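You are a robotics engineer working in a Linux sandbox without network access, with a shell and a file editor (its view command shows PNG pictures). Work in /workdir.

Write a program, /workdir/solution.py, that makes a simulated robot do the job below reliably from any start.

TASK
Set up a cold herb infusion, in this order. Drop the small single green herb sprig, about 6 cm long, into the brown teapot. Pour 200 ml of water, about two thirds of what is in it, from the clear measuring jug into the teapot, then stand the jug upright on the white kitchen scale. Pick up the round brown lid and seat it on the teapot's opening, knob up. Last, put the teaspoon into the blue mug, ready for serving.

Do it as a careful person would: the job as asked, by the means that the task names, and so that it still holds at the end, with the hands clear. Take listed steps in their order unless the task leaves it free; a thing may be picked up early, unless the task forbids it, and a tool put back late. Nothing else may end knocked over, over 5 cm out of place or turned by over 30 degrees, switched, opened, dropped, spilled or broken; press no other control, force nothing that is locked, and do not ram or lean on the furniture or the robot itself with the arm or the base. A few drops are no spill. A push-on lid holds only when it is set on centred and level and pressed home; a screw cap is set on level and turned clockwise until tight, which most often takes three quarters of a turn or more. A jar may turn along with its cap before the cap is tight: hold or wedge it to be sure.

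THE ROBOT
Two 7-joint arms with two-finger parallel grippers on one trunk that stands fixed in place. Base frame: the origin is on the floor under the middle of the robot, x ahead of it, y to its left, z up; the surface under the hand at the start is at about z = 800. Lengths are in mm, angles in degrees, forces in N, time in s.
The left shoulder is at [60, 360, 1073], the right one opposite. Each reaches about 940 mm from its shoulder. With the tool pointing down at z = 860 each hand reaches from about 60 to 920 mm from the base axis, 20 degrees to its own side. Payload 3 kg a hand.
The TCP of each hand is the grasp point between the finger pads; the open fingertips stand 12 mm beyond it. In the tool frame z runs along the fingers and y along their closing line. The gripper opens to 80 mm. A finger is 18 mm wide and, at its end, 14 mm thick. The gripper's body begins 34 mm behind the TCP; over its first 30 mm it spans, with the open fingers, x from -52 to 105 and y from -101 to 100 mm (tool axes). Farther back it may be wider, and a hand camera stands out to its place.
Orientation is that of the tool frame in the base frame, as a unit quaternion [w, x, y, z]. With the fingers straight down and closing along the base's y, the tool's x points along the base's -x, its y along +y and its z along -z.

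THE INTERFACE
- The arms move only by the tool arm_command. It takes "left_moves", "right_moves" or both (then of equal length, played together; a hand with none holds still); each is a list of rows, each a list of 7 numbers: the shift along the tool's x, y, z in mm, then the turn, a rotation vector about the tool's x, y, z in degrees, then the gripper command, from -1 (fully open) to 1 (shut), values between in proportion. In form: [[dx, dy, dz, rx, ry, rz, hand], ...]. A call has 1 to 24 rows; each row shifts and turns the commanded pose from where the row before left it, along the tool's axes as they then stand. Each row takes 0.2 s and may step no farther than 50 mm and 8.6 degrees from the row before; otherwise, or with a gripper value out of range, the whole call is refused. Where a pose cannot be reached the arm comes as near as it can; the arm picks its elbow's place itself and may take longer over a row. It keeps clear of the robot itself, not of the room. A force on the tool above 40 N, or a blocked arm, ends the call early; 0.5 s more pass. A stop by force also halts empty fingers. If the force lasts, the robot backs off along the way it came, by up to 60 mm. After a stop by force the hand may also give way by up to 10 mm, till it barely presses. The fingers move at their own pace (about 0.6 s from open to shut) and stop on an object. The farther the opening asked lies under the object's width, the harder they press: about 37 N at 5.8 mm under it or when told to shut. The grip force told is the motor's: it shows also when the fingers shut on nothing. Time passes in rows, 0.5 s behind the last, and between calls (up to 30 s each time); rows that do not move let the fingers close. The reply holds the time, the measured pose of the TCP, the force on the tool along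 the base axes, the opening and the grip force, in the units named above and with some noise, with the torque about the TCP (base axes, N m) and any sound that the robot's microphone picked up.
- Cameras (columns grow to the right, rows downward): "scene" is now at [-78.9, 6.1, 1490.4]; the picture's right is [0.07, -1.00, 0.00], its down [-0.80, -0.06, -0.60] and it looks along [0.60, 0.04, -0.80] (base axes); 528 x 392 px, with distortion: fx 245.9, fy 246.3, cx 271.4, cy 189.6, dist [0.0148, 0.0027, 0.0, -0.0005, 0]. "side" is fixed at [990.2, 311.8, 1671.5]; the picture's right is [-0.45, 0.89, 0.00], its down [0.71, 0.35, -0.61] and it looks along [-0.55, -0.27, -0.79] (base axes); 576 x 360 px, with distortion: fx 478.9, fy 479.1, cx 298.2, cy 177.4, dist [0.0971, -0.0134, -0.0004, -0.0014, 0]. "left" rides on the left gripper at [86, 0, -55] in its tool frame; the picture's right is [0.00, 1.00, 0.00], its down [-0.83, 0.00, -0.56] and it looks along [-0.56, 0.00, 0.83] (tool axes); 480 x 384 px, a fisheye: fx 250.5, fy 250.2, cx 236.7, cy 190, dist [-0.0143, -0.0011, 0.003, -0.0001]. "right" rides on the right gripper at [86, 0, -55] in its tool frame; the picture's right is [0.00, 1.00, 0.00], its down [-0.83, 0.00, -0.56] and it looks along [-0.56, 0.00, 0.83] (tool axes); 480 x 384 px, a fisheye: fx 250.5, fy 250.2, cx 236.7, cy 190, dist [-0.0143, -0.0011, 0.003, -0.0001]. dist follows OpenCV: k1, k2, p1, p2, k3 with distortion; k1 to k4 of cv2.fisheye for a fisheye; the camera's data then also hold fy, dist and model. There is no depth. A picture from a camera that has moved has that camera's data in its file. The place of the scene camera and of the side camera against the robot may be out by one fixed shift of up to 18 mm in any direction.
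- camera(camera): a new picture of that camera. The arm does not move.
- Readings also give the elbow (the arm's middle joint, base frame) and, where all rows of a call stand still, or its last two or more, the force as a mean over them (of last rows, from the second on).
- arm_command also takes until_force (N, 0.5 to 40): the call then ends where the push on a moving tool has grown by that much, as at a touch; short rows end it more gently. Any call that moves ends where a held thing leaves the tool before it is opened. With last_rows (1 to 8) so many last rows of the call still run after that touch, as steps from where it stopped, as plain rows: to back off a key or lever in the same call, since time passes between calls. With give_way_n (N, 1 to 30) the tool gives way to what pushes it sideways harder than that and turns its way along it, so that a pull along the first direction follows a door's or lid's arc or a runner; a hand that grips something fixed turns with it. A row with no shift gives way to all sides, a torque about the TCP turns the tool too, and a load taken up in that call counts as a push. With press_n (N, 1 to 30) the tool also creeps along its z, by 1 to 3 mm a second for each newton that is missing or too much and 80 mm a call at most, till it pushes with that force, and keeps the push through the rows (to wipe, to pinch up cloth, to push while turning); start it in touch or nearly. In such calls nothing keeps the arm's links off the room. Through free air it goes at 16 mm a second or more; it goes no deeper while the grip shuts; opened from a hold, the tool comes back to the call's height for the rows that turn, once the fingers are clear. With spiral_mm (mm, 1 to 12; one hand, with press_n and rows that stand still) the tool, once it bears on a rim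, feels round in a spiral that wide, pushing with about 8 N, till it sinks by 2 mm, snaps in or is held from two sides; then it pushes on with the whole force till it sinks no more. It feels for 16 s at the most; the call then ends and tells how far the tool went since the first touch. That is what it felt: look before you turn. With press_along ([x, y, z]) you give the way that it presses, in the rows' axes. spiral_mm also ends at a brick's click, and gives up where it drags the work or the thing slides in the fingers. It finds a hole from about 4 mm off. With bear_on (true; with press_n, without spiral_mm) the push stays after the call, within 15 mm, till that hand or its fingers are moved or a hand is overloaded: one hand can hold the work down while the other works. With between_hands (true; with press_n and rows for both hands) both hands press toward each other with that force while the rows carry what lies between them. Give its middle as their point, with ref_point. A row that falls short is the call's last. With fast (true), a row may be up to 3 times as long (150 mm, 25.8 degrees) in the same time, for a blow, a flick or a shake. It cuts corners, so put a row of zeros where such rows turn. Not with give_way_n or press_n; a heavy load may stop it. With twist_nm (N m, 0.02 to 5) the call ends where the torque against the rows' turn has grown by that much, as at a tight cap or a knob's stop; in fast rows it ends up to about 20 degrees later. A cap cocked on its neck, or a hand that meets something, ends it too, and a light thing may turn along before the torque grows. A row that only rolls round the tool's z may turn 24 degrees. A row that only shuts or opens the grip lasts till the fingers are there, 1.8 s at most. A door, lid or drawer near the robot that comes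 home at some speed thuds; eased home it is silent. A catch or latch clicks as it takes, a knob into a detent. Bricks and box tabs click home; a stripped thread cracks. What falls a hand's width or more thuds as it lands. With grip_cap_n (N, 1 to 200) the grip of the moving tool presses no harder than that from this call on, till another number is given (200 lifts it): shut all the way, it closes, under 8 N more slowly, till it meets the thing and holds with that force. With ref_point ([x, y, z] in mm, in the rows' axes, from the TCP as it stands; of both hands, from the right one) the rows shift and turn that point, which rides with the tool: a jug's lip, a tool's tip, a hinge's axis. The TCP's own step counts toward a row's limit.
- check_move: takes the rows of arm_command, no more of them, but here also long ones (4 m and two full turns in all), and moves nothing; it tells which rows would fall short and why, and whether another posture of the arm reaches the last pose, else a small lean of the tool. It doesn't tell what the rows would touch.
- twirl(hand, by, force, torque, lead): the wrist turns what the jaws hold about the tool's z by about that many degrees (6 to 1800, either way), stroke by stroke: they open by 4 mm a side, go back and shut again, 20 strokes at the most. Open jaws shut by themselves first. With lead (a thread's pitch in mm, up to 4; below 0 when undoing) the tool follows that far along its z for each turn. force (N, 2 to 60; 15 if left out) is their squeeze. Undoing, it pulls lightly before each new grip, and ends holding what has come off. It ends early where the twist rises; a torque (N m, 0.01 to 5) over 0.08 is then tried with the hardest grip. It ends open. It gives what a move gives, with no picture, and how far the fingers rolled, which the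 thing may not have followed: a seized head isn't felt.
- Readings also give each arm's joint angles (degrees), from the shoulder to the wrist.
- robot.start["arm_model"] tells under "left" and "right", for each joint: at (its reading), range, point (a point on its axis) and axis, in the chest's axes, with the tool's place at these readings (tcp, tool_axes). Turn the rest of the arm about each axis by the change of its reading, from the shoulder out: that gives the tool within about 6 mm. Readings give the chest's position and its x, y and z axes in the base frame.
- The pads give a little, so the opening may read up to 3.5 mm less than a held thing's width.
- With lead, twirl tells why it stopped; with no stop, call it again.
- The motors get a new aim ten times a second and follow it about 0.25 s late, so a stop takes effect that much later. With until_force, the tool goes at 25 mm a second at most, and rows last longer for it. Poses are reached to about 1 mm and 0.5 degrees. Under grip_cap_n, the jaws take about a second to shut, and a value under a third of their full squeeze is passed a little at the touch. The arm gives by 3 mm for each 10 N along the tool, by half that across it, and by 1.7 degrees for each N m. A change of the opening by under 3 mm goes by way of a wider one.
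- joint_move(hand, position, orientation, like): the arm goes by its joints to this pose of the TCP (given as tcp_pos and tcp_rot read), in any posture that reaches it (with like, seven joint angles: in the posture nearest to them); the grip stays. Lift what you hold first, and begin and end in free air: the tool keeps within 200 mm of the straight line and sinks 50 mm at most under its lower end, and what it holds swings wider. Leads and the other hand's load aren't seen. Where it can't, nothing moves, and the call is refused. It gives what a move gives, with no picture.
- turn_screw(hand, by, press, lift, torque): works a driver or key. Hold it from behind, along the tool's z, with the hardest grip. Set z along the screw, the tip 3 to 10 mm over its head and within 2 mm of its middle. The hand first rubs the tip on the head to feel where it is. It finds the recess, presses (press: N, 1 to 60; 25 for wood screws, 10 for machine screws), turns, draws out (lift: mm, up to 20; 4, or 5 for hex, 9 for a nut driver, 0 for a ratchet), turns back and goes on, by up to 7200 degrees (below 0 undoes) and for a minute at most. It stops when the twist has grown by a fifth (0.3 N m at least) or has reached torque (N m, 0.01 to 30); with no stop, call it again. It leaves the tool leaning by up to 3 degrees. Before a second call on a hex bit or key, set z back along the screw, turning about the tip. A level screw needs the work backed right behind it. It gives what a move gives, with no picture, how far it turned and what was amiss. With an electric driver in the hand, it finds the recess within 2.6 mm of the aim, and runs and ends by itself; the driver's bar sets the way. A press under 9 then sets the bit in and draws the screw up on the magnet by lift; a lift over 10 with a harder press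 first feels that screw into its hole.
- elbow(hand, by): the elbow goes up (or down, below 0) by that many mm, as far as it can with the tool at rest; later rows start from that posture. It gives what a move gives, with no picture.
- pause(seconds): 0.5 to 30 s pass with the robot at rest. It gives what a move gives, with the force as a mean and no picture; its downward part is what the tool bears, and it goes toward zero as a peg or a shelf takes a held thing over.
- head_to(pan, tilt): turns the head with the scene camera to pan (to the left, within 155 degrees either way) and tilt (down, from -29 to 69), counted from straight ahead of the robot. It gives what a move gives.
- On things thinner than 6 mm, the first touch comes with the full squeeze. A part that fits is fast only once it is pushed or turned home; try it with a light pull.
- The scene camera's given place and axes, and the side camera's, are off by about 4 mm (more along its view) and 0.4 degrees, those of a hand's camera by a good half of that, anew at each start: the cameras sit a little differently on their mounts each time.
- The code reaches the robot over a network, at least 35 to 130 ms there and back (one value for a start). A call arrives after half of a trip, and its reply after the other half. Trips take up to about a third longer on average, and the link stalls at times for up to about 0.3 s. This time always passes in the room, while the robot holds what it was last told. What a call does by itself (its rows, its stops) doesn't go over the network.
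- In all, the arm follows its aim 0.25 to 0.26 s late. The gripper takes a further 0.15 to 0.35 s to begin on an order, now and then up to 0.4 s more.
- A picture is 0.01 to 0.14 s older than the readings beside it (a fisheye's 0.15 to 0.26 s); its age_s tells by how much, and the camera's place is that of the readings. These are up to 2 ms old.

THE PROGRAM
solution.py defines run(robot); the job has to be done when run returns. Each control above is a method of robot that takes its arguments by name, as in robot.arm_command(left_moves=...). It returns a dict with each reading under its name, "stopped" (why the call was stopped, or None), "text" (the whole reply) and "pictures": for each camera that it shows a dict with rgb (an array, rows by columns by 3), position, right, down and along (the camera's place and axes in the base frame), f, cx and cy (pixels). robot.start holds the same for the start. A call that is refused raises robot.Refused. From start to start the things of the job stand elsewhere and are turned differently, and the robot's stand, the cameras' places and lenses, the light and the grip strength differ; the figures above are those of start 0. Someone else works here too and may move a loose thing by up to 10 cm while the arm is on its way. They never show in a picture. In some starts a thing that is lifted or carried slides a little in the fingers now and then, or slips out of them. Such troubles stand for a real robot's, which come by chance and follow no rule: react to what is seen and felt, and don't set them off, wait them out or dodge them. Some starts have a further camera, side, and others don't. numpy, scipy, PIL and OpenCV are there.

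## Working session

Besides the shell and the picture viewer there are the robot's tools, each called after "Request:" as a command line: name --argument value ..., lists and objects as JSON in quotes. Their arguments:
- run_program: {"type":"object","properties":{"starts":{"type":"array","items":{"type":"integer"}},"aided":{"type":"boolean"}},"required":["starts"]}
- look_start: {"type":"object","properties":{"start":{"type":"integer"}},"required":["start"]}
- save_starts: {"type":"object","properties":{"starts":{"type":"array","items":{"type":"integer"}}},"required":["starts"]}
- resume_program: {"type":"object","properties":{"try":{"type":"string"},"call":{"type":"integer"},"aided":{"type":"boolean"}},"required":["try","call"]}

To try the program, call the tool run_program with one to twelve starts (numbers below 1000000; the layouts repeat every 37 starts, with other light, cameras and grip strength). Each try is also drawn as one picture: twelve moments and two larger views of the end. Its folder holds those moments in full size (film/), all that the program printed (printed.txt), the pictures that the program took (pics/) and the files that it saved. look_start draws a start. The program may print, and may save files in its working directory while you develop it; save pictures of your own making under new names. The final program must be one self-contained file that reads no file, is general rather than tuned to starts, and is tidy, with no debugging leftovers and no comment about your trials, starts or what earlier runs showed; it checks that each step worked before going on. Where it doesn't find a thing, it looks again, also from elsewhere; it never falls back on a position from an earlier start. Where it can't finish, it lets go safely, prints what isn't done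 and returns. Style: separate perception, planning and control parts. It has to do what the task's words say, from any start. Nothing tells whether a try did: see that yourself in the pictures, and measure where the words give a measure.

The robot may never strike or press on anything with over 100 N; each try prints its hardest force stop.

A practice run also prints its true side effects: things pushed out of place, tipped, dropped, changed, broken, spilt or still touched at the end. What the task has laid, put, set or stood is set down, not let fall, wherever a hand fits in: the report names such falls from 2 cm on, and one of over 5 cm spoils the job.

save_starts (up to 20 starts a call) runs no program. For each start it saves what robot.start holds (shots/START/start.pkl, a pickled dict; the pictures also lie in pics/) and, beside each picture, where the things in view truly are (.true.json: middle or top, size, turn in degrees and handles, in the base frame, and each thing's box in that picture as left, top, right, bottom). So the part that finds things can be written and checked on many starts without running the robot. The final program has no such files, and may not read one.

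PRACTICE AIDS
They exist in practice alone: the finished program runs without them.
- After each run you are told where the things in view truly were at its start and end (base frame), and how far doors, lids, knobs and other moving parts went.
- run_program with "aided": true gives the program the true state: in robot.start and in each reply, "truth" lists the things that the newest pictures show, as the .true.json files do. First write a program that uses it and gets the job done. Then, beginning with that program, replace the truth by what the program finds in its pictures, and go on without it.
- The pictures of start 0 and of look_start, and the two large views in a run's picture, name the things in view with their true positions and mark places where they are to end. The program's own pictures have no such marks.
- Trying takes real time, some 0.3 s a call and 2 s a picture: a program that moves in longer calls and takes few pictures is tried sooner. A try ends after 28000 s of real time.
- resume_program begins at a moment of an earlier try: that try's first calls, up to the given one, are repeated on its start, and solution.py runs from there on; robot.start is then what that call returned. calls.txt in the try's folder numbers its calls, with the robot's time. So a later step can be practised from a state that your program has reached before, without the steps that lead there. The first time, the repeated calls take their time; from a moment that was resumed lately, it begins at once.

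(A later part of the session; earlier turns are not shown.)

```bash
cd /workdir/dev; cat src/a_geometry.py src/c_planning.py
```

```text
"""Sets up a cold herb infusion: sprig, water, lid, spoon.

The file has four parts: geometry (poses and the shapes of the things), perception (finding the
things in the hand cameras' pictures), planning (grasps and paths that are in reach and clear) and
control (moving the arms and checking each step). Lengths are in mm, angles in degrees.
"""
from collections import namedtuple
from itertools import product

import cv2
import numpy as np
from scipy import ndimage
from scipy.spatial.transform import Rotation

# ======================================================================================
# Geometry
# ======================================================================================

TABLE_Z = 800.0
X, Y, Z = np.eye(3)
DOWN = np.diag([-1.0, 1.0, -1.0])       # tool axes with the fingers pointing straight down
HAND_CAMERA = np.array([86.0, 0.0, -55.0])
FINGERTIP = 12.0

# Shapes of the things; heights count from the surface that they stand on.
POT_HEIGHT, POT_MOUTH = 119.0, 39.0
JUG_HEIGHT, JUG_RIM, JUG_FOOT, JUG_WALL_SLOPE = 145.0, 58.5, 48.0, 4.0
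JUG_WATER_LEVEL = 43.0
JUG_LIP = np.array([-72.0, 0.0, 142.0])  # jug axes: x towards the handle, z up
LID_RADIUS, LID_EDGE_HEIGHT, LID_HEIGHT = 42.5, 12.0, 40.0
LID_SEAT_HEIGHT = 109.5                  # of the lid's underside when it sits on the teapot
MUG_HEIGHT, MUG_RADIUS, MUG_FLOOR = 95.0, 39.0, 6.0
SCALE_HEIGHT = 18.0
PAN_MIDDLE, DISPLAY_MIDDLE = (22.0, 0.0, SCALE_HEIGHT), (-84.0, 0.0, SCALE_HEIGHT)
SPOON_TIP = 70.0                         # from the spoon's middle to either end
# Along the spoon: distance from its middle, half width and height.
SPOON_PROFILE = np.array([(-68, 2.5, 2.5), (-62, 4.3, 2), (-50, 4, 2), (-30, 3.3, 5), (0, 2.2, 10), (20, 2, 13),
                          (25, 5, 12), (31, 10.5, 11), (40, 14, 10), (50, 14.3, 9), (60, 11.5, 8), (67, 6.5, 7),
                          (70, 1, 6.5)])

# Each thing as upright cylinders: (offset along its yaw, offset across, radius, height).
BULK = {
    "teapot": [(0, 0, 70, 85), (0, 0, 60, 108), (0, 0, 47, 119), (-78, 0, 18, 70),
               (-100, 0, 14, 100), (-119, 0, 11, 119), (80, 0, 11, 102), (98, 0, 11, 102),
               (113, 0, 11, 92)],
    "jug": [(0, 0, 60, 145), (-58, 0, 15, 145), (70, 0, 13, 139), (88, 0, 14, 136)],
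    "lid": [(0, 0, 43, 22), (0, 0, 11, 40)],
    "mug": [(0, 0, 39, 95), (48, 0, 10, 88), (66, 0, 11, 82)],
    "scale": [(a, b, 52, 19) for a in (-65, 0, 65) for b in (-40, 40)],
    "sprig": [(-15, 0, 16, 12), (15, 0, 16, 12)],
    "spoon": [(a, 0, 9, 14) for a in range(-64, 30, 15)] + [(38, 0, 16, 12), (55, 0, 16, 12)],
}


class Thing(namedtuple("Thing", "x y yaw z", defaults=(0.0, TABLE_Z))):
    """Where a thing stands. The yaw points to the handle (teapot, jug, mug), to the bowl (spoon),
    along the stem (sprig) or away from the display (scale)."""

    def point(self, local):
        """Base-frame position of points given in the thing's own axes."""
        return np.asarray(local, float) @ turn(Z, self.yaw).T + [self.x, self.y, self.z]

    def distance_to(self, other):
        return float(np.hypot(self.x - other.x, self.y - other.y))


# How a hand holds a thing: the tool's place and axes in the thing's own axes.
Hold = namedtuple("Hold", "place axes")


def turn(axis, degrees):
    return Rotation.from_rotvec(np.radians(degrees) * np.asarray(axis, float)).as_matrix()


def heading(degrees):
    """Horizontal unit vector(s) at the given azimuth."""
    angle = np.radians(degrees)
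    return np.stack([np.cos(angle), np.sin(angle), np.zeros_like(angle)], -1)


def grid_points(xs, ys, zs):
    return np.array(list(product(xs, ys, zs)), float)


def wrap(degrees):
    return (degrees + 180.0) % 360.0 - 180.0


# A pose is a vector of 7: the TCP's position, a spin about the vertical that is not wrapped (so that
# a path knows which way round the wrist goes) and a lean from straight down as a rotation vector.
# Poses are interpolated linearly.

def make_pose(position, spin, axes=None):
    if axes is None:
        return np.array([*position, spin, 0.0, 0.0, 0.0])
    lean = Rotation.from_matrix(turn(Z, -spin) @ axes @ DOWN).as_rotvec(degrees=True)
    return np.array([*position, spin, *lean])


def tool_axes(poses):
    flat = np.reshape(poses, (-1, 7))
    rotation = (Rotation.from_euler("z", flat[:, 3:4], degrees=True)
                * Rotation.from_rotvec(flat[:, 4:], degrees=True))
    return (rotation.as_matrix() @ DOWN).reshape(*np.shape(poses)[:-1], 3, 3)


def spin_of(axes, near):
    """The spin, within half a turn of near, that leaves the least lean for these tool axes."""
    spin = np.degrees(np.arctan2(-axes[1, 0] - axes[0, 1], axes[1, 1] - axes[0, 0]))
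    return near + wrap(spin - near)


def shifted(pose, shift):
    return pose + np.r_[shift, np.zeros(4)]


def at_height(pose, z):
    return shifted(pose, (z - pose[2]) * Z)


def subdivide(paths, step, turn_step):
    """Poses along paths (..., keys, 7) at most step and turn_step apart, without the first key."""
    parts = []
    for k in range(paths.shape[-2] - 1):
        start = paths[..., k:k + 1, :]
        change = paths[..., k + 1:k + 2, :] - start
        shift = np.linalg.norm(change[..., :3], axis=-1).max()
        swing = (np.abs(change[..., 3]) + np.linalg.norm(change[..., 4:], axis=-1)).max()
        count = int(max(1, np.ceil(shift / step), np.ceil(swing / turn_step)))
        parts.append(start + change * (np.arange(1, count + 1) / count)[:, None])
    return np.concatenate(parts, axis=-2)


# ======================================================================================
# Planning
# ======================================================================================

TRAVEL_Z = TABLE_Z + 200        # TCP height at which the fingers pass over all of the job's things
ELBOW_STRAIGHT = 27.0           # reading of the fourth joint at full stretch
GOOD_MARGIN, LEAST_MARGIN = 18.0, 2.0   # distance from the joint limits
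DEXTERITY_DEGREES = 500.0       # turns the arm's manipulability into such a distance
TIP_GAP = 2.2                   # the fingertips close this far above the table


class Chain:
    """Kinematics of one arm. Like the robot, it follows a path with the least joint motion."""

    def __init__(self, model, chest, chest_axes):
        self.zero = np.array(model["at"])
        self.limits = np.array(model["range"])
        self.limits[3, 0] = ELBOW_STRAIGHT
        self.points = np.array(model["point"]) @ chest_axes + chest
        axes = np.array(model["axis"]) @ chest_axes
        self.axes = axes / np.linalg.norm(axes, axis=1, keepdims=True)
        self.tcp = np.array(model["tcp"]) @ chest_axes + chest
        self.tool = (np.array(model["tool_axes"]) @ chest_axes).T

    def forward(self, joints):
        """TCP position, tool axes and each joint's point and axis, for postures (n, 7)."""
        rotation, shift = np.tile(np.eye(3), (len(joints), 1, 1)), np.zeros((len(joints), 3))
        points, axes = [], []
        for point, axis, angle in zip(self.points, self.axes, (joints - self.zero).T):
            points.append(rotation @ point + shift)
            axes.append(rotation @ axis)
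            rotation = rotation @ Rotation.from_rotvec(angle[:, None] * axis, degrees=True).as_matrix()
            shift = points[-1] - rotation @ point
        return rotation @ self.tcp + shift, rotation @ self.tool, np.stack(points, 1), np.stack(axes, 1)

    def follow(self, joints, poses):
        """Tracks paths (n, m, 7). Returns each path's least distance from a joint limit or a singular
        posture (negative if it is out of reach), the joints' points at every pose, and the last postures."""
        joints = np.tile(np.asarray(joints, float), (len(poses), 1))
        margin, trace = np.full(len(poses), np.inf), []
        for goal, goal_axes in zip(poses[..., :3].swapaxes(0, 1), tool_axes(poses).swapaxes(0, 1)):
            for _ in range(3):
                tcp, tool, points, axes = self.forward(joints)
                twist = Rotation.from_matrix(goal_axes @ tool.swapaxes(1, 2)).as_rotvec()
                error = np.hstack([(goal - tcp) / 1000, twist])
                jacobian = np.concatenate([np.cross(axes, (tcp[:, None] - points) / 1000), axes], 2)
                gram = jacobian.swapaxes(1, 2) @ jacobian + 1e-4 * np.eye(6)
                step = (jacobian @ np.linalg.solve(gram, error[..., None]))[..., 0]
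                joints += np.clip(np.degrees(step), -25, 25)
            room = np.minimum(joints - self.limits[:, 0], self.limits[:, 1] - joints).min(1)
            room = np.minimum(room, DEXTERITY_DEGREES * np.sqrt(np.linalg.det(gram)))
            missed = np.linalg.norm(goal - tcp, axis=1)
            margin = np.minimum(margin, np.where(missed > 10, np.minimum(room, -missed), room))
            trace.append(points)
        return margin, np.stack(trace, 1), joints


HAND_BODY = np.vstack([
    grid_points((-21, 0, 21), np.linspace(-101, 101, 15), (-35,)),
    grid_points((-27, 27), np.linspace(-103, 103, 11), (-68,)),
    grid_points((-32, 32), np.linspace(-104, 104, 9), (-110,)),
    grid_points((-52,), (-18, 0, 18), (-46, -82)),
    grid_points((55,), (0,), (-78,)),
    grid_points((76, 94, 110), (-18, 0, 18), (-52, -80)),
    *[48 * heading(np.arange(0, 360, 45)) + z * Z for z in (-140, -190)],
])
JUG_BODY = np.vstack([
    *[np.interp(z, (0, JUG_HEIGHT), (JUG_FOOT, JUG_RIM)) * heading(np.arange(0, 360, 20)) + z * Z
      for z in np.linspace(0, JUG_HEIGHT, 6)],
    [JUG_LIP, (0, 0, 0), (100, 0, 30), (101, 0, 80), (100, 0, 130)],
])


def finger_points(opening):
    return np.vstack([grid_points((-9, 9), (-opening / 2 - out, opening / 2 + out), (z,))
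                      for out, z in ((14, FINGERTIP), (17, -6), (27, -25))])


class Obstacles:
    """Distances to the known things and to the clutter."""

    def __init__(self, things, clutter, without=()):
        self.clutter = clutter
        self.cylinders = [(*thing.point((along, across, height)), radius)
                          for name, thing in things.items() if name not in without
                          for along, across, radius, height in BULK[name]]

    def distance(self, points):
        points = points.astype(np.float32)
        nearest = self.clutter.distance(points)
        for x, y, top, radius in np.float32(self.cylinders):
            beside = np.hypot(points[..., 0] - x, points[..., 1] - y) - radius
            above = points[..., 2] - top
            apart = np.hypot(np.maximum(beside, 0), np.maximum(above, 0))
            nearest = np.minimum(nearest, apart + np.minimum(np.maximum(beside, above), 0))
        return nearest

    def clearance(self, poses, points):
        """Least distance of points that ride with the tool, (k, 3) or (n, k, 3), on paths (n, m, 7)."""
        points = np.broadcast_to(points, (len(poses), *np.shape(points)[-2:]))
        placed = points[:, None] @ tool_axes(poses).swapaxes(-1, -2) + poses[..., None, :3]
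        return self.distance(placed).min(axis=(1, 2))


Rating = namedtuple("Rating", "margin clearance")


def rate(arm, paths, obstacles, opening):
    """Joint margin and clearance of the arm on each path (n, keys, 7), starting where it is now. A path that
    is out of reach has no clearance."""
    paths = np.asarray(paths)
    poses = subdivide(np.concatenate([np.tile(arm.aim, (len(paths), 1, 1)), paths], 1), 60, 20)
    margin, joints, _ = arm.chain.follow(arm.joints, poses)
    clearance = np.full(len(paths), -np.inf)
    ok = margin >= LEAST_MARGIN
    if ok.any():
        poses, wrist, elbow = poses[ok], joints[ok][:, :, 5], joints[ok][:, :, 3]
        forearm = np.stack([wrist + share * (elbow - wrist) for share in (0, 0.25, 0.5)], 2)
        lowest = (poses[..., 2:3] + tool_axes(poses)[..., 2, :] @ HAND_BODY.T).min(axis=(1, 2))
        clearance[ok] = np.min([obstacles.clearance(poses, np.vstack([HAND_BODY, finger_points(opening)])),
                                obstacles.distance(forearm).min(axis=(1, 2)) - 80,
                                2 * (lowest - TABLE_Z)], axis=0)
    return Rating(margin, clearance)


def rate_with_load(arm, paths, obstacles, opening, holds, body, carried):
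    """Like rate, also for the held thing's body between the keys given by the slice carried."""
    paths = np.array(paths)
    margin, clearance = rate(arm, paths, obstacles, opening)
    ok = np.isfinite(clearance)
    if ok.any():
        points = np.array([(body - hold.place) @ hold.axes for hold in holds])[ok]
        # A load is meant to come close to its goal, so its distances count double.
        clearance[ok] = np.minimum(clearance[ok], 2 * obstacles.clearance(subdivide(paths[ok, carried], 50, 20), points))
    return Rating(margin, clearance)


def merit(rating, good_clearance):
    """At most 2, for a path with plenty of room; it falls ever faster as room runs out."""
    shortfall = (np.clip(1 - rating.margin / GOOD_MARGIN, 0, None) ** 2 / 2
                 + np.clip(1 - rating.clearance / good_clearance, 0, None) ** 2 * 2)
    return 2 - shortfall


def best_of(options, merits, rating):
    """The option of most merit among those that are in reach and touch nothing, or None."""
    merits = np.where(rating.clearance > 0, merits, -np.inf)
    return options[np.argmax(merits)] if np.isfinite(merits.max()) else None


def spins_like(spin, period=360):
    """All spins that equal the given one, up to the period, and that a wrist might reach."""
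    return np.arange((spin + 290) % period - 290, 290, period)


def held_pose(place, axes, hold, near_spin):
    """Tool pose that puts a held thing at place with the given axes."""
    tool = axes @ hold.axes
    return make_pose(place + axes @ hold.place, spin_of(tool, near_spin), tool)


# ---- Looking -------------------------------------------------------------------------

def viewpoint(target, distance, spin):
    """Pose from which the hand camera sees the target from nearly above, in the free middle of its picture."""
    axes = turn(Z, spin) @ turn(Y, 12) @ DOWN
    sight = turn(Z, spin) @ turn(Y, -8) @ -Z
    return make_pose(target - distance * sight - axes @ HAND_CAMERA, spin, axes)


def table_lookout(thing, spin):
    return viewpoint(thing.point((0, 0, 0)), 290, spin)


def jug_lookout(jug, spin):
    return viewpoint(jug.point((0, 0, 100)), 265, spin)


def pot_lookout(pot, spin):
    """Pose from which the camera sees the whole mouth past whatever the fingers hold."""
    return make_pose(np.array([pot.x, pot.y, TRAVEL_Z + 15]) + 52 * heading(spin), spin)


def mug_lookout(mug, spin):
    """Pose from which the camera sees the mug beside the held spoon."""
    return make_pose(np.array([mug.x, mug.y, TRAVEL_Z + 50]) + 45 * heading(spin) + 85 * heading(spin + 90), spin)


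def rim_lookout(mug, spin):
    return viewpoint(mug.point((0, 0, MUG_HEIGHT)), 260, spin)


def display_lookout(scale, spin):
    return viewpoint(scale.point(DISPLAY_MIDDLE), 270, spin)


def plan_spin(arm, obstacles, path, near, unlike=None):
    """The spin with which the arm has most room on path(spin); preferably near one spin and unlike another."""
    spins = np.arange(-180, 181, 15)
    rating = rate(arm, [path(spin) for spin in spins], obstacles, arm.opening)
    merits = merit(rating, 40) - np.abs(spins - near) / 3000
    if unlike is not None:
        merits -= 0.5 * (np.abs(wrap(spins - unlike)) < 60)
    return best_of(spins, merits, rating)


# ---- Grasping and setting aside ------------------------------------------------------

Grasp = namedtuple("Grasp", "arm pose opening merit clearance")


def from_above(pose):
    return [at_height(pose, TRAVEL_Z + 30), at_height(pose, TRAVEL_Z - 20), pose]


def low_grip(spot, pitch, spin, gap=TIP_GAP):
    """Tool pose with the fingertips astride a spot of the table, leaning by pitch about their closing line."""
    axes = turn(Z, spin) @ turn(Y, pitch) @ DOWN
    depth = -(finger_points(0) @ axes[2]).min()
    return make_pose(spot - 8 * axes[:, 2] * (1, 1, 0) + (depth + gap) * Z, spin, axes)


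def best_grasp(arms, obstacles, options, opening, good_clearance=22.0):
    """The best of the options (pose, penalty) for any of the arms, approached from above."""
    paths = np.array([from_above(pose) for pose, _ in options])
    penalties = np.array([penalty for _, penalty in options])
    grasps = []
    for arm in arms:
        rating = rate(arm, paths, obstacles, opening)
        stretch = np.linalg.norm(paths[:, -1, :3] - arm.chain.points[0], axis=1)
        merits = merit(rating, good_clearance) - penalties - np.abs(paths[:, -1, 3] - arm.aim[3]) / 3000 - stretch / 5000
        k = best_of(range(len(paths)), merits, rating)
        if k is not None:
            grasps.append(Grasp(arm, paths[k, -1], opening, merits[k], rating.clearance[k]))
    return max(grasps, key=lambda grasp: grasp.merit, default=None)


def plan_sprig_grasp(arms, obstacles, sprig):
    """Best square to the stem and upright; skewed or leaning where something tall stands close by."""
    grasps = []
    for skews, opening in (((-15, 0, 15), 54), ((-75, -60, -45, -30, 30, 45, 60, 75, 90), 76)):
        options = [(low_grip(sprig.point((0, 0, 0)), pitch, spin), (skew / 75) ** 2 + (pitch / 60) ** 2)
                   for skew, pitch in product(skews, range(-45, 46, 15)) for spin in spins_like(sprig.yaw + skew, 180)]
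        grasps.append(best_grasp(arms, obstacles, options, opening))
    return max(filter(None, grasps), key=lambda grasp: grasp.merit, default=None)


def plan_lid_grasp(arms, obstacles, lid):
    place = lid.point((0, 0, LID_HEIGHT - 2))
    return best_grasp(arms, obstacles, [(make_pose(place, spin), 0) for spin in range(-210, 211, 15)], opening=44)


def plan_rest(arm, obstacles, hold, body, next_grasp):
    """Pose that sets the held thing down on a free part of the table, turned so that next_grasp(thing, spin)
    has room. body is the thing's points in its own axes."""
    spots = grid_points(obstacles.clutter.table_edge + np.arange(100, 301, 25), arm.aim[1] + np.arange(-250, 251, 25), (TABLE_Z + 5,))
    appeal = np.minimum(obstacles.distance(spots), 150) - 0.05 * np.linalg.norm(spots - arm.aim[:3], axis=1)
    paths = []
    for spot, yaw in product(spots[np.argsort(-appeal)[:16]], range(0, 360, 30)):
        thing = Thing(spot[0], spot[1], yaw)
        rest = held_pose(thing.point((0, 0, 0)), turn(Z, yaw), hold, arm.aim[3])
        again, high = next_grasp(thing, rest[3]), at_height(rest, arm.aim[2])
        paths.append([arm.aim, high, rest, high, at_height(again, arm.aim[2]), again])
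    rating = rate_with_load(arm, paths, obstacles, 44, [hold] * len(paths), body, slice(0, 3))
    return best_of([path[2] for path in paths], merit(rating, 80), rating)


# ---- The jug -------------------------------------------------------------------------
# The handle lets the full jug swivel between the pads, so the hand pinches the jug's wall just beside
# the handle, far above the water and opposite the spout.

PINCH_BESIDE_HANDLE, PINCH_RADIUS, PINCH_HEIGHT, PINCH_OPENING = 28.0, 55.6, 114.0, 34.0
CARRY_Z = TABLE_Z + POT_HEIGHT + 35     # height of the jug's foot on its way
LIP_BEHIND = 10.0                       # the lip stays this far behind the middle of the mouth,
POUR_TILTS = (0.0, 20.0, 40.0, 55.0, 65.0, 80.0)
LIP_ABOVE = (177.0, 132.0, 78.0, 42.0, 29.0, 19.0)          # and this high over it at those tilts

# What stays in a tipped jug depends only on the tilt. With 200 of its 300 ml gone, the jug weighs 260 g.
FINAL_TILT, FINAL_WEIGHT, GRAMS_PER_DEGREE, WEIGHT_TOLERANCE = 73.7, 260, 13.0, 15


class JugHold:
    """A pinch of the jug's wall at an azimuth from the handle, with the hand facing either way round."""

    def __init__(self, azimuth, facing):
        self.spin = azimuth + facing * 90
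        self.place = PINCH_RADIUS * heading(azimuth) + PINCH_HEIGHT * Z
        self.axes = turn(heading(azimuth + 90), JUG_WALL_SLOPE) @ turn(Z, self.spin) @ DOWN
        # Tipping halfway between the spout and the point opposite the pinch keeps the spout lowest
        # and halves the twist between the pads.
        self.flow = -heading(azimuth / 2)

    def upright(self, foot, yaw):
        """Tool pose for the jug standing with its foot's middle at the given place."""
        return held_pose(foot, turn(Z, yaw), self, yaw + self.spin)

    def grasp(self, jug, near_spin):
        return held_pose(jug.point((0, 0, 0)), turn(Z, jug.yaw), self, near_spin)

    def pouring(self, pot, yaw, tilt, behind=LIP_BEHIND):
        """Tool pose for the jug tipped by tilt with its lip over the teapot's mouth."""
        jug_axes = turn(Z, yaw) @ turn(np.cross(Z, self.flow), tilt)
        lip = pot.point((0, 0, POT_HEIGHT + np.interp(tilt, POUR_TILTS, LIP_ABOVE))) - behind * turn(Z, yaw) @ self.flow
        return make_pose(lip + jug_axes @ (self.place - JUG_LIP), yaw + self.spin, jug_axes @ self.axes)

    def lookout(self, pot, yaw):
        """Pose just short of pouring, from which the camera sees the teapot's mouth beside the water."""
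        return self.pouring(pot, yaw, 0, behind=90)

    def tilt(self, pose):
        return float(np.degrees(np.arccos(min(1, (tool_axes(pose) @ self.axes.T)[2, 2]))))


Pinch = namedtuple("Pinch", "hold spin clearance pour_yaw", defaults=(None,))


def pinch_options(jug, azimuths):
    """Each way to pinch the jug at those azimuths, with the path that takes it up."""
    for hold in (JugHold(side * azimuth, facing) for azimuth in azimuths for side in (1, -1) for facing in (1, -1)):
        for spin in spins_like(jug.yaw + hold.spin):
            grasp = hold.grasp(jug, spin)
            yield hold, spin, [at_height(grasp, TRAVEL_Z + 60), grasp, shifted(grasp, (CARRY_Z - jug.z) * Z)]


def plan_pour(arm, obstacles, jug, pot):
    """Chooses the pinch together with the side of the teapot to pour from."""
    options, paths = [], []
    for hold, spin, approach in pinch_options(jug, [PINCH_BESIDE_HANDLE]):
        for yaw in np.arange(-240, 241, 12) - hold.spin:
            options.append((hold, spin, yaw))
            paths.append(approach + [hold.lookout(pot, yaw)] + [hold.pouring(pot, yaw, tilt) for tilt in POUR_TILTS])
    rating = rate_with_load(arm, paths, obstacles, PINCH_OPENING, [option[0] for option in options], JUG_BODY, slice(2, None))
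    merits = merit(rating, 40) - np.array([abs(yaw + hold.spin - spin) for hold, spin, yaw in options]) / 2500
    return best_of([Pinch(hold, spin, room, yaw) for (hold, spin, yaw), room in zip(options, rating.clearance)], merits, rating)


def plan_shifting_pinch(arm, obstacles, jug):
    """Any pinch that lifts the jug out of a tight place."""
    holds, spins, paths = zip(*pinch_options(jug, range(30, 121, 15)))
    rating = rate(arm, paths, obstacles, PINCH_OPENING)
    merits = merit(rating, 50) - np.abs(np.array(spins) - arm.aim[3]) / 2500
    return best_of([Pinch(*option) for option in zip(holds, spins, rating.clearance)], merits, rating)


def plan_jug_stand(arm, obstacles, hold, scale):
    """Yaw with which to stand the held jug on the scale; the handle is kept off the display."""
    foot, yaws = scale.point(PAN_MIDDLE), np.arange(-240, 241, 12) - hold.spin
    paths = [[arm.aim, hold.upright(np.r_[foot[:2], CARRY_Z], yaw), hold.upright(foot, yaw)] for yaw in yaws]
    rating = rate_with_load(arm, paths, obstacles, PINCH_OPENING, [hold] * len(yaws), JUG_BODY, slice(None))
    merits = merit(rating, 50) - np.abs(yaws + hold.spin - arm.aim[3]) / 2500 - 0.3 * (np.abs(wrap(yaws - scale.yaw)) > 135)
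    return best_of(yaws, merits, rating)


# ---- The spoon -----------------------------------------------------------------------

SPOON_OPENING = 26.0
SPOON_WAIST = -18.0     # here the handle arches high enough off the table for a firm grip
SPOON_BODY = np.vstack([SPOON_PROFILE * (1, side, 1) for side in (1, -1)])


def spoon_grip(spoon, along, pitch, spin):
    """Tool pose with the fingertips astride the spoon, along mm from its middle. With a positive pitch
    the fingers point towards the bowl."""
    gap = np.clip(np.interp(along - 5, *SPOON_PROFILE[:, ::2].T) - 4, -1, TIP_GAP)
    return low_grip(spoon.point((along, 0, 0)), -pitch * np.sign(heading(spin) @ heading(spoon.yaw)), spin, gap)


def serving_grip(spoon, near_spin):
    return spoon_grip(spoon, SPOON_WAIST, 30, near_spin + wrap(spoon.yaw + 180 - near_spin))


def plan_serving_grasp(arms, obstacles, spoon):
    """A slanted grasp of the handle, from which the spoon can be stood in the mug."""
    slants = ((14, 180), (22, 180), (30, 180), (36, 180), (14, 0), (20, 0))
    options = [(spoon_grip(spoon, SPOON_WAIST, pitch, spin), abs(pitch - 30) / 50)
               for pitch, facing in slants for spin in spins_like(spoon.yaw + facing)]
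    return best_grasp(arms, obstacles, options, SPOON_OPENING, good_clearance=18)


def plan_shifting_grasp(arms, obstacles, spoon):
    """Any grasp that lifts the spoon out of a tight place."""
    places = {SPOON_WAIST: 0.0, -35: 0.15, -55: 0.4, 0: 0.3, 46: 0.4}       # with how much less sure they hold
    options = [(spoon_grip(spoon, along, pitch, spin), places[along] + (skew / 35) ** 2 + (pitch / 100) ** 2)
               for along, pitch, skew in product(places, range(-45, 46, 15), range(-30, 31, 15))
               for spin in spins_like(spoon.yaw + skew, 180)]
    return best_grasp(arms, obstacles, options, opening=38, good_clearance=16)


def spoon_in_mug(mug, azimuth, lean, hold, near_spin):
    """Tool pose with the spoon's bowl on the mug's floor and its handle leaning towards azimuth."""
    axes = turn(Z, azimuth + 180) @ turn(Y, 90 - lean)
    tip = mug.point((0, 0, MUG_FLOOR + 4)) - (MUG_HEIGHT / 2 * np.tan(np.radians(lean)) - 2) * heading(azimuth)
    return held_pose(tip - SPOON_TIP * axes[:, 0], axes, hold, near_spin)


def plan_spoon_stand(arm, obstacles, mug, hold):
    """Path that lowers the held spoon into the mug."""
    paths, penalties = [], []
    for azimuth, lean in product(range(0, 360, 15), (15, 22)):
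        for spin in spins_like(spoon_in_mug(mug, azimuth, lean, hold, 0)[3]):
            low = spoon_in_mug(mug, azimuth, lean, hold, spin)
            paths.append([shifted(low, (MUG_HEIGHT + 50) * Z), low])
            penalties.append(abs(spin - arm.aim[3]) / 2500 + (22 - lean) / 60 + 0.3 * (abs(wrap(azimuth - mug.yaw)) < 40))
    margin, clearance = rate(arm, paths, obstacles, SPOON_OPENING)
    # The fingers reach into the mug, but the rest of the hand has to stay clear of it.
    over_mug = Obstacles({"mug": mug}, obstacles.clutter).clearance(np.array(paths), HAND_BODY)
    rating = Rating(margin, np.minimum(clearance, 2 * over_mug))
    return best_of(paths, merit(rating, 24) - penalties, rating)
```

```bash
cd /workdir/dev; cat src/d_control.py
```

```text
# ======================================================================================
# Control
# ======================================================================================

# Places of the TCP for looking at the whole table: x, y to the arm's own side, and the tool's lean.
SURVEY_Z, STEREO_BASE = TABLE_Z + 360, 60.0
SURVEYS = (((490, 290, 16), (680, 170, 0)), ((470, 130, 16), (660, 340, 8)))
HOME, PARKING = (500, 420, 16), (430, 640, 16)
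ATTEMPTS = 8
GRIP_WIDTHS = {"sprig": (2.0, 50.0), "jug": (2.0, 7.0), "lid": (15.0, 23.0), "spoon": (3.0, 33.0)}


class Setback(Exception):
    """A step did not go as planned, and may be tried again."""


class GiveUp(Exception):
    """The job cannot be finished."""


def required(plan, trouble):
    if plan is None:
        raise Setback(trouble)
    return plan


# What a hand holds, the pose and the width with which it took it up, and the opening that frees it.
Load = namedtuple("Load", "name rest width opening")


class Arm:
    """One arm with its gripper and camera. aim is the pose that it was last told to take, and anchor the
    best guess at the robot's own commanded pose, from which the next rows count."""

    def __init__(self, robot, side):
        self.robot, self.side = robot, side
        self.reading = start = robot.start
        self.chain = Chain(start["arm_model"][side], np.array(start["chest position"]), np.array(start["chest axes"]))
        self.aim = np.zeros(7)
        self.aim = self.anchor = self.measured()
        self.asked_opening = self.opening
        self.load = None
        self.home = self.high_pose(*HOME)
        self.home_joints = self.chain.follow(self.joints, subdivide(np.array([[self.aim, self.home]]), 30, 10))[2][0]

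    @property
    def joints(self):
        return np.array(self.reading[self.side + "_joint angles"])

    @property
    def opening(self):
        return self.reading[self.side + "_grip_width"]

    def measured(self):
        w, x, y, z = self.reading[self.side + "_tcp_rot"]
        axes = Rotation.from_quat([x, y, z, w]).as_matrix()
        return make_pose(self.reading[self.side + "_tcp_pos"], spin_of(axes, self.aim[3]), axes)

    def high_pose(self, x, y, lean):
        return make_pose((x, y if self.side == "left" else -y, SURVEY_Z), 0, turn(Y, lean) @ DOWN)

    def play(self, poses, **options):
        """Sends the poses as rows. Returns why the robot stopped early, or None."""
        grip = np.clip(1 - self.asked_opening / 40, -1, 1)
        path = np.vstack([self.anchor, poses])
        for first in range(0, len(poses), 24):
            part = path[first:first + 25]
            axes = tool_axes(part)
            back = axes[:-1].swapaxes(1, 2)
            shifts = (back @ np.diff(part[:, :3], axis=0)[..., None])[..., 0]
            turns = Rotation.from_matrix(back @ axes[1:]).as_rotvec(degrees=True)
            rows = np.column_stack([shifts, turns, np.full(len(shifts), grip)])
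            self.reading = self.robot.arm_command(**{self.side + "_moves": rows.tolist()}, **options)
            self.aim = part[len(part) // 2]
            if self.reading["stopped"] or np.linalg.norm(self.measured()[:3] - part[-1, :3]) > 8:
                self.aim = self.anchor = self.measured()
                return self.reading["stopped"] or "fell short of its pose"
        self.aim = path[-1]
        self.anchor = (self.aim + self.measured()) / 2
        return None

    def path(self, keys, step, turn_step):
        return subdivide(np.array([self.anchor, *keys]), step, turn_step)

    def check_load(self):
        if self.load and self.opening < GRIP_WIDTHS[self.load.name][0]:
            name, self.load = self.load.name, None
            raise Setback(f"the {name} is no longer in the hand")

    def check_grip(self):
        """A thing that shifts between the pads changes their opening."""
        if abs(self.opening - self.load.width) > 0.5:
            raise Setback(f"the grip on the {self.load.name} has changed from {self.load.width} to {self.opening} mm")

    def move(self, *keys, step=40.0, turn_step=8.0, **options):
        """Goes through the key poses, and checks that it got there with what it holds."""
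        stopped = self.play(self.path(keys, step, turn_step), **options)
        self.check_load()
        if stopped:
            raise Setback(f"the {self.side} arm stopped ({stopped})")

    def lower(self, pose):
        """A slow move that gives up at any touch."""
        self.move(pose, step=5, until_force=6)

    def touch(self, pose, force=4.0, step=2.0):
        """Creeps towards the pose until the hand feels a touch. Tells whether it did."""
        stopped = self.play(self.path([pose], step, 2), until_force=force)
        self.check_load()
        return stopped is not None

    def preset(self, opening):
        """Lets the fingers go to this opening during the next move."""
        self.asked_opening = opening

    def grasp(self, name):
        """Shuts the fingers, and checks that they hold something of the right width."""
        rest, opening = self.aim, self.asked_opening
        self.preset(0)
        self.play([self.anchor] * 3)
        width, (least, most) = self.opening, GRIP_WIDTHS[name]
        if not least <= width <= most:
            self.release(opening)
            raise Setback(f"the fingers missed the {name}: they shut to {width} mm")
        self.load = Load(name, rest, width, opening)

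    def release(self, opening):
        self.load = None
        self.preset(opening)
        self.play([self.anchor] * 3)

    def set_down(self, rest):
        """Carries the load to where rest has it on the table, lowers it until it touches and lets go."""
        high = max(self.aim[2], rest[2] + 45)
        if np.hypot(*(self.aim - rest)[:2]) > 15:
            high = max(high, CARRY_Z + PINCH_HEIGHT)
        self.move(at_height(self.aim, high), at_height(rest, high), shifted(rest, 45 * Z), step=18, turn_step=5)
        self.touch(rest, step=2.5)
        self.release(self.load.opening)

    def wait(self, seconds):
        self.reading = self.robot.pause(seconds=seconds)
        self.check_load()

    def rise(self, z=TRAVEL_Z, step=25.0):
        if self.aim[2] < z:
            self.move(at_height(self.aim, z), step=step)

    def go_home(self):
        """Up out of the way and back to the first posture, which also clears any drift of the elbow."""
        if np.allclose(self.aim, self.home):
            return
        for z, step in ((TRAVEL_Z, 15), (TRAVEL_Z + 115, 35)):
            if self.aim[2] < z:
                self.play(self.path([at_height(self.aim, z)], step, 8))
        self.preset(80)
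        x, y, z, w = Rotation.from_matrix(tool_axes(self.home)).as_quat()
        try:
            self.reading = self.robot.joint_move(hand=self.side, position=self.home[:3].tolist(),
                                                 orientation=[w, x, y, z], like=self.home_joints.tolist())
            self.aim = self.anchor = self.home
            if self.reading["stopped"]:
                self.aim = self.anchor = self.measured()
        except self.robot.Refused:
            self.play(self.path([self.home], 40, 8))

    def picture(self):
        """A picture is a little older than its readings, so the arm first comes to rest."""
        self.wait(0.5)
        return Picture(self.robot.camera(camera=self.side)["pictures"][self.side], self.measured(), self.opening)


class Job:
    """The steps of the job, each with a check of its result."""

    def __init__(self, robot):
        self.left, self.right = self.arms = Arm(robot, "left"), Arm(robot, "right")
        self.things = {}        # where each thing stands, or stood before it was picked up
        self.clutter = None
        self.placed = set()     # what has been let go of at its goal, and what it rests on
        self.final_tilt, self.poured = FINAL_TILT, False

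    # ---- Looking ---------------------------------------------------------------------

    def survey(self, *needed):
        """Finds the things and the clutter from above; looks from elsewhere if one is missing."""
        kept = {name: thing for name, thing in self.things.items() if name in self.placed}
        pictures = []
        for spots in SURVEYS:
            for arm in self.arms:
                arm.go_home()
            for arm in self.arms:
                for (x, y, lean), further in product(spots, (0, STEREO_BASE)):
                    arm.move(arm.high_pose(x + further, y, lean))
                    pictures.append(arm.picture())
                arm.move(arm.home)
            found = {name: locate(name, pictures[::2]) for name in BULK if name not in self.placed}
            self.things = {**kept, **{name: thing for name, thing in found.items() if thing}}
            missing = [name for name in needed if name not in self.things]
            if not missing:
                self.clutter = Clutter([StereoPair(*pair, self.things) for pair in zip(pictures[::2], pictures[1::2])])
                return
        raise GiveUp("cannot find the " + " or the ".join(missing))

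    def sight(self, name, picture):
        return required(locate(name, [picture], self.things[name]), f"the {name} is no longer where it was")

    def confirm(self, arm, name):
        """Measures a thing from where the hand is now, and checks that it has stayed in its place."""
        picture = arm.picture()
        seen = self.sight(name, picture)
        moved, slant = seen.distance_to(self.things[name]), seen.distance_to(Thing(*picture.position[:2]))
        if moved > 10 + 0.05 * slant:       # a slanting view is less exact
            raise Setback(f"the {name} is {moved:.0f} mm from where it was")
        return seen

    def spin_for(self, arm, name, lookout, near, unlike=None):
        spin = plan_spin(arm, self.obstacles(), lambda spin: [lookout(self.things[name], spin)], near, unlike)
        return required(spin, f"there is no room to look at the {name}")

    def follow(self, arm, name, lookout, **pace):
        """Goes to the lookout pose for a thing and measures it, again if it was not where expected."""
        for _ in range(4):
            before = self.things[name]
            arm.move(lookout(before), **pace)
            self.things[name] = self.sight(name, arm.picture())
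            if self.things[name].distance_to(before) < 12:
                return self.things[name]
        raise Setback(f"the {name} does not stay in one place")

    def inspect(self, arm, name, lookout, judge, near=None):
        """Judges a result at a thing from a lookout, and from a second side if the first does not show it."""
        thing, spin = self.things[name], None
        for _ in range(2):
            spin = self.spin_for(arm, name, lookout, arm.aim[3] if near is None else near, unlike=spin)
            arm.preset(70)
            arm.move(lookout(thing, spin))
            picture = arm.picture()
            seen = thing if name in self.placed else locate(name, [picture], thing)
            verdict = seen and judge(picture, seen)
            if verdict:
                return verdict
        return False

    def obstacles(self, *without):
        return Obstacles(self.things, self.clutter, [*without, *(arm.load.name for arm in self.arms if arm.load)])

    def working_arm(self):
        return max(self.arms, key=lambda arm: np.abs(arm.aim - arm.home).sum())

    # ---- Picking up and putting back -------------------------------------------------

    def pick(self, name, planner, arms):
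        """Grasps a thing that lies on the table, looking again at each stage on the way to it."""
        def plan(candidates):
            grasp = required(planner(candidates, self.obstacles(name), self.things[name]), f"there is no room to grasp the {name}")
            grasp.arm.preset(grasp.opening)
            return grasp

        grasp = plan(arms)
        arm = grasp.arm
        spin = plan_spin(arm, self.obstacles(name), near=grasp.pose[3],
                         path=lambda spin: [table_lookout(self.things[name], spin), *from_above(grasp.pose)])
        required(spin, f"there is no room to look at the {name}")
        planned_for = self.follow(arm, name, lambda thing: table_lookout(thing, spin))
        pose = plan([arm]).pose
        arm.move(*from_above(pose)[:-1])
        arm.lower(shifted(pose, 60 * Z))
        thing = self.confirm(arm, name)
        pose = shifted(pose, thing.point((0, 0, 0)) - planned_for.point((0, 0, 0)))
        arm.lower(shifted(pose, 20 * Z))
        if arm.touch(pose, force=3, step=1):
            arm.move(shifted(arm.aim, 0.6 * Z))
        arm.grasp(name)
        back, pose = turn(Z, -thing.yaw), arm.measured()
        return arm, Hold(back @ (pose[:3] - thing.point((0, 0, 0))), back @ tool_axes(pose))

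    def set_aside(self, arm, hold, body, next_grasp):
        """Sets what the hand holds down in a free place, where it can be grasped better."""
        arm.set_down(required(plan_rest(arm, self.obstacles(), hold, body, next_grasp), f"there is no free place for the {arm.load.name}"))

    def recover(self):
        """Puts back what the hands hold and takes them out of the way."""
        for arm in self.arms:
            for let_go in (lambda: arm.set_down(arm.load.rest), lambda: arm.set_down(at_height(arm.aim, arm.load.rest[2]))):
                try:
                    if arm.load:
                        let_go()
                except Setback as why:
                    print(f"While putting a thing back: {why}.")
            if arm.load:
                arm.release(arm.load.opening)
            arm.go_home()

    def over_pot(self, arm, low_z):
        """Carries what the hand holds to the teapot and measures its mouth. Returns the hand's spin."""
        pot = self.things["teapot"]
        arm.rise(TRAVEL_Z + 15)
        spin = plan_spin(arm, self.obstacles("teapot"), near=arm.aim[3], path=lambda spin: [
            pot_lookout(pot, spin), make_pose((pot.x, pot.y, TRAVEL_Z), spin), make_pose((pot.x, pot.y, low_z), spin)])
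        required(spin, "the teapot is out of reach")
        self.follow(arm, "teapot", lambda pot: pot_lookout(pot, spin), step=30)
        return spin

    # ---- The sprig -------------------------------------------------------------------

    def drop_sprig(self):
        self.survey("sprig", "teapot")
        arm, _ = self.pick("sprig", plan_sprig_grasp, self.arms)
        arm.move(shifted(arm.aim, 60 * Z), step=12)
        release_z = TABLE_Z + POT_HEIGHT - 2
        spin, pot = self.over_pot(arm, release_z), self.things["teapot"]
        arm.move(make_pose((pot.x, pot.y, release_z + 40), spin), step=25)
        arm.lower(make_pose((pot.x, pot.y, release_z), spin))
        arm.release(40)
        self.placed.add("sprig")
        arm.move(shifted(arm.aim, 35 * Z), step=12)
        arm.rise()

    def sprig_is_done(self):
        if self.inspect(self.working_arm(), "teapot", pot_lookout, sprig_is_in):
            self.placed.add("sprig")
        elif "sprig" in self.placed:
            # It was let go inside the mouth, so it can only be out of sight in there unless it shows elsewhere.
            self.placed.remove("sprig")
            self.survey("teapot")
            if "sprig" not in self.things:
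                self.placed.add("sprig")
        if "sprig" in self.placed:
            self.things.pop("sprig", None)
        return "sprig" in self.placed

    # ---- The water -------------------------------------------------------------------

    def take_jug(self, pinch):
        arm, jug = self.left, self.things["jug"]
        grasp = pinch.hold.grasp(jug, pinch.spin)
        arm.preset(PINCH_OPENING)
        arm.move(at_height(grasp, TRAVEL_Z + 60), shifted(grasp, 60 * Z))
        if "jug" not in self.placed:
            self.confirm(arm, "jug")
        arm.move(grasp, step=4, until_force=4)
        arm.grasp("jug")
        arm.move(shifted(arm.aim, (CARRY_Z - jug.z) * Z), step=12)

    def find_pinch(self):
        """Measures the teapot and the jug closely and plans the pour. Looking at the jug from two opposite
        sides cancels the camera's error, which leaves room for the fingers beside the handle."""
        self.survey("jug", "teapot", "scale")
        self.right.move(self.right.high_pose(*PARKING))
        spin = self.spin_for(self.left, "teapot", pot_lookout, near=0)
        self.follow(self.left, "teapot", lambda pot: pot_lookout(pot, spin))
        self.left.rise(TRAVEL_Z + 80)
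        if "jug" not in self.placed:
            first = self.follow(self.left, "jug", lambda jug: jug_lookout(jug, -90))
            self.left.move(jug_lookout(first, 90))
            second = self.confirm(self.left, "jug")
            self.things["jug"] = Thing((first.x + second.x) / 2, (first.y + second.y) / 2, first.yaw + wrap(second.yaw - first.yaw) / 2)
        return plan_pour(self.left, self.obstacles("jug"), self.things["jug"], self.things["teapot"])

    def shift_jug(self):
        pinch = required(plan_shifting_pinch(self.left, self.obstacles("jug"), self.things["jug"]), "there is no room to grasp the jug")
        self.take_jug(pinch)
        self.placed.discard("jug")
        self.set_aside(self.left, pinch.hold, JUG_BODY, JugHold(PINCH_BESIDE_HANDLE, 1).grasp)

    def pour(self, hold, yaw):
        """Tips the jug in stages, and only as long as it sits in the fingers as it did."""
        arm, pot = self.left, self.things["teapot"]
        arm.check_grip()
        arm.move(hold.lookout(pot, yaw), step=18, turn_step=6)
        self.confirm(arm, "teapot")
        try:
            for tilts, turn_step in (((0,), 3), ((20, 40), 3), ((52,), 3), ((55, 62), 0.5), ((65, 68), 0.5), ((self.final_tilt,), 0.5)):
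                arm.check_grip()
                arm.move(*(hold.pouring(pot, yaw, tilt) for tilt in tilts), step=15, turn_step=turn_step)
            self.poured = True
            arm.wait(4)
        finally:
            # The way back is higher, in case the jug has slid down in the fingers.
            arm.move(arm.aim, *(shifted(hold.pouring(pot, yaw, tilt), 25 * (tilt < 50) * Z)
                                for tilt in POUR_TILTS[::-1] if tilt < hold.tilt(arm.aim) - 1), step=15, turn_step=3)

    def stand_jug(self, hold):
        arm = self.left
        yaw = required(plan_jug_stand(arm, self.obstacles("scale"), hold, self.things["scale"]), "the scale is out of reach")
        scale = self.follow(arm, "scale", lambda scale: hold.upright(np.r_[scale.point(PAN_MIDDLE)[:2], CARRY_Z], yaw), step=18, turn_step=6)
        foot = scale.point(PAN_MIDDLE)
        stand = hold.upright(foot, yaw)
        arm.move(shifted(stand, 45 * Z), step=15)
        if not arm.touch(shifted(stand, -8 * Z), step=2.5):
            raise Setback("the jug met no scale")
        arm.release(PINCH_OPENING)
        self.things["jug"] = Thing(foot[0], foot[1], yaw, foot[2])
        self.placed |= {"jug", "scale"}
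        arm.move(shifted(arm.aim, -50 * tool_axes(arm.aim)[:, 2]), step=15)
        arm.rise(TRAVEL_Z + 40)

    def pour_water(self):
        pinch = self.find_pinch()
        if pinch is None or pinch.clearance < 15:
            self.shift_jug()
            pinch = required(self.find_pinch(), "there is no way to pour from where the jug stands")
        self.take_jug(pinch)
        if not self.poured:
            self.pour(pinch.hold, pinch.pour_yaw)
        self.stand_jug(pinch.hold)

    def water_is_done(self):
        """The scale tells how much is left in the jug. If that is too much, the next pour goes steeper."""
        if not (self.poured and "jug" in self.placed):
            return False
        weight = self.inspect(self.left, "scale", display_lookout, read_scale, near=self.things["scale"].yaw)
        if not weight:
            print("The jug was felt to stand on the scale, but the display cannot be read.")
            return True
        print(f"The scale shows {weight} g: about {200 + FINAL_WEIGHT - weight} ml have left the jug.")
        if weight > FINAL_WEIGHT + WEIGHT_TOLERANCE:
            # A new pinch may hold the jug a little differently, so the tilt is made up only in part.
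            self.final_tilt += min(0.5 * (weight - FINAL_WEIGHT) / GRAMS_PER_DEGREE, 1.0)
            self.poured = False
        return self.poured

    # ---- The lid ---------------------------------------------------------------------

    def seat_lid(self):
        self.survey("lid", "teapot")
        arm, hold = self.pick("lid", plan_lid_grasp, self.arms)
        seat_z = TABLE_Z + LID_SEAT_HEIGHT + hold.place[2]
        arm.move(shifted(arm.aim, 60 * Z), step=12)
        # The same camera measures the lid in the hand and the mouth, so that its own error cancels.
        seen, support = measure_hold("lid", arm.picture(), hold)
        offset = (seen if support > 0.5 else hold).place * (1, 1, 0) @ hold.axes
        spin, pot = self.over_pot(arm, seat_z), self.things["teapot"]
        seat = make_pose(np.array([pot.x, pot.y, seat_z]) + turn(Z, spin) @ DOWN @ offset, spin)
        arm.move(shifted(seat, 30 * Z), step=25)
        if not arm.touch(shifted(seat, -8 * Z), force=6):
            raise Setback("the lid met no teapot")
        if arm.aim[2] > seat_z + 5:
            raise Setback(f"the lid stops {arm.aim[2] - seat_z:.0f} mm above its seat")
        arm.release(44)
        self.things["lid"] = pot._replace(z=TABLE_Z + LID_SEAT_HEIGHT)
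        self.placed |= {"lid", "teapot"}
        arm.rise()

    def lid_is_done(self):
        if "lid" in self.placed and not self.inspect(self.working_arm(), "teapot", pot_lookout, mouth_is_shut):
            self.placed -= {"lid", "teapot"}
        return "lid" in self.placed

    # ---- The spoon -------------------------------------------------------------------

    def take_spoon(self, planner):
        arm, hold = self.pick("spoon", planner, [self.right])
        arm.move(shifted(arm.aim, 130 * Z), step=15)
        arm.rise(TRAVEL_Z + 50)
        return hold

    def serve_spoon(self):
        arm = self.right
        self.survey("spoon", "mug")
        grasp = plan_serving_grasp([arm], self.obstacles("spoon"), self.things["spoon"])
        if grasp is None or grasp.clearance < 9:
            self.set_aside(arm, self.take_spoon(plan_shifting_grasp), SPOON_BODY, serving_grip)
            self.survey("spoon", "mug")
        hold = self.take_spoon(plan_serving_grasp)
        spin = self.spin_for(arm, "mug", mug_lookout, near=arm.aim[3])
        mug = self.follow(arm, "mug", lambda mug: mug_lookout(mug, spin), step=25)
        seen, support = measure_hold("spoon", arm.picture(), hold)
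        path = plan_spoon_stand(arm, self.obstacles("mug"), mug, seen if support > 0.65 else hold)
        if path is None:
            self.set_aside(arm, hold, SPOON_BODY, serving_grip)
            raise Setback("the spoon could not go into the mug as it was held")
        high, low = path
        arm.move(high, shifted(low, (MUG_HEIGHT + 15) * Z), step=20)
        arm.lower(shifted(low, 30 * Z))
        arm.touch(low, force=2.5)
        arm.release(15)
        self.placed.add("spoon")
        del self.things["spoon"]
        arm.move(shifted(arm.aim, 70 * Z), step=8)
        arm.rise(TRAVEL_Z + 40)

    def spoon_is_done(self):
        if "spoon" in self.placed and not self.inspect(self.right, "mug", rim_lookout, spoon_is_in):
            self.placed.remove("spoon")
        return "spoon" in self.placed

    # ---- The whole job ---------------------------------------------------------------

    def guarded(self, action):
        """The action's result, or None after a setback."""
        try:
            return action()
        except Setback as why:
            print(f"Setback: {why}.")
            self.recover()
            return None

    def accomplish(self, step, is_done):
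        done = False
        for _ in range(ATTEMPTS):
            if done is not None:        # if only the check was cut short, only the check is repeated
                self.guarded(step)
            done = self.guarded(is_done)
            if done:
                return
        raise GiveUp(f"{ATTEMPTS} attempts did not do it")


def run(robot):
    job = Job(robot)
    steps = [("the sprig into the teapot", job.drop_sprig, job.sprig_is_done),
             ("200 ml of water into the teapot and the jug onto the scale", job.pour_water, job.water_is_done),
             ("the lid onto the teapot", job.seat_lid, job.lid_is_done),
             ("the teaspoon into the mug", job.serve_spoon, job.spoon_is_done)]
    try:
        while steps:
            job.accomplish(*steps[0][1:])
            steps.pop(0)
        print("All four steps are done.")
    except (GiveUp, robot.Refused) as why:
        print(f"Stopping: {why}. Not done: " + "; ".join(step[0] for step in steps) + ".")
    job.recover()
```

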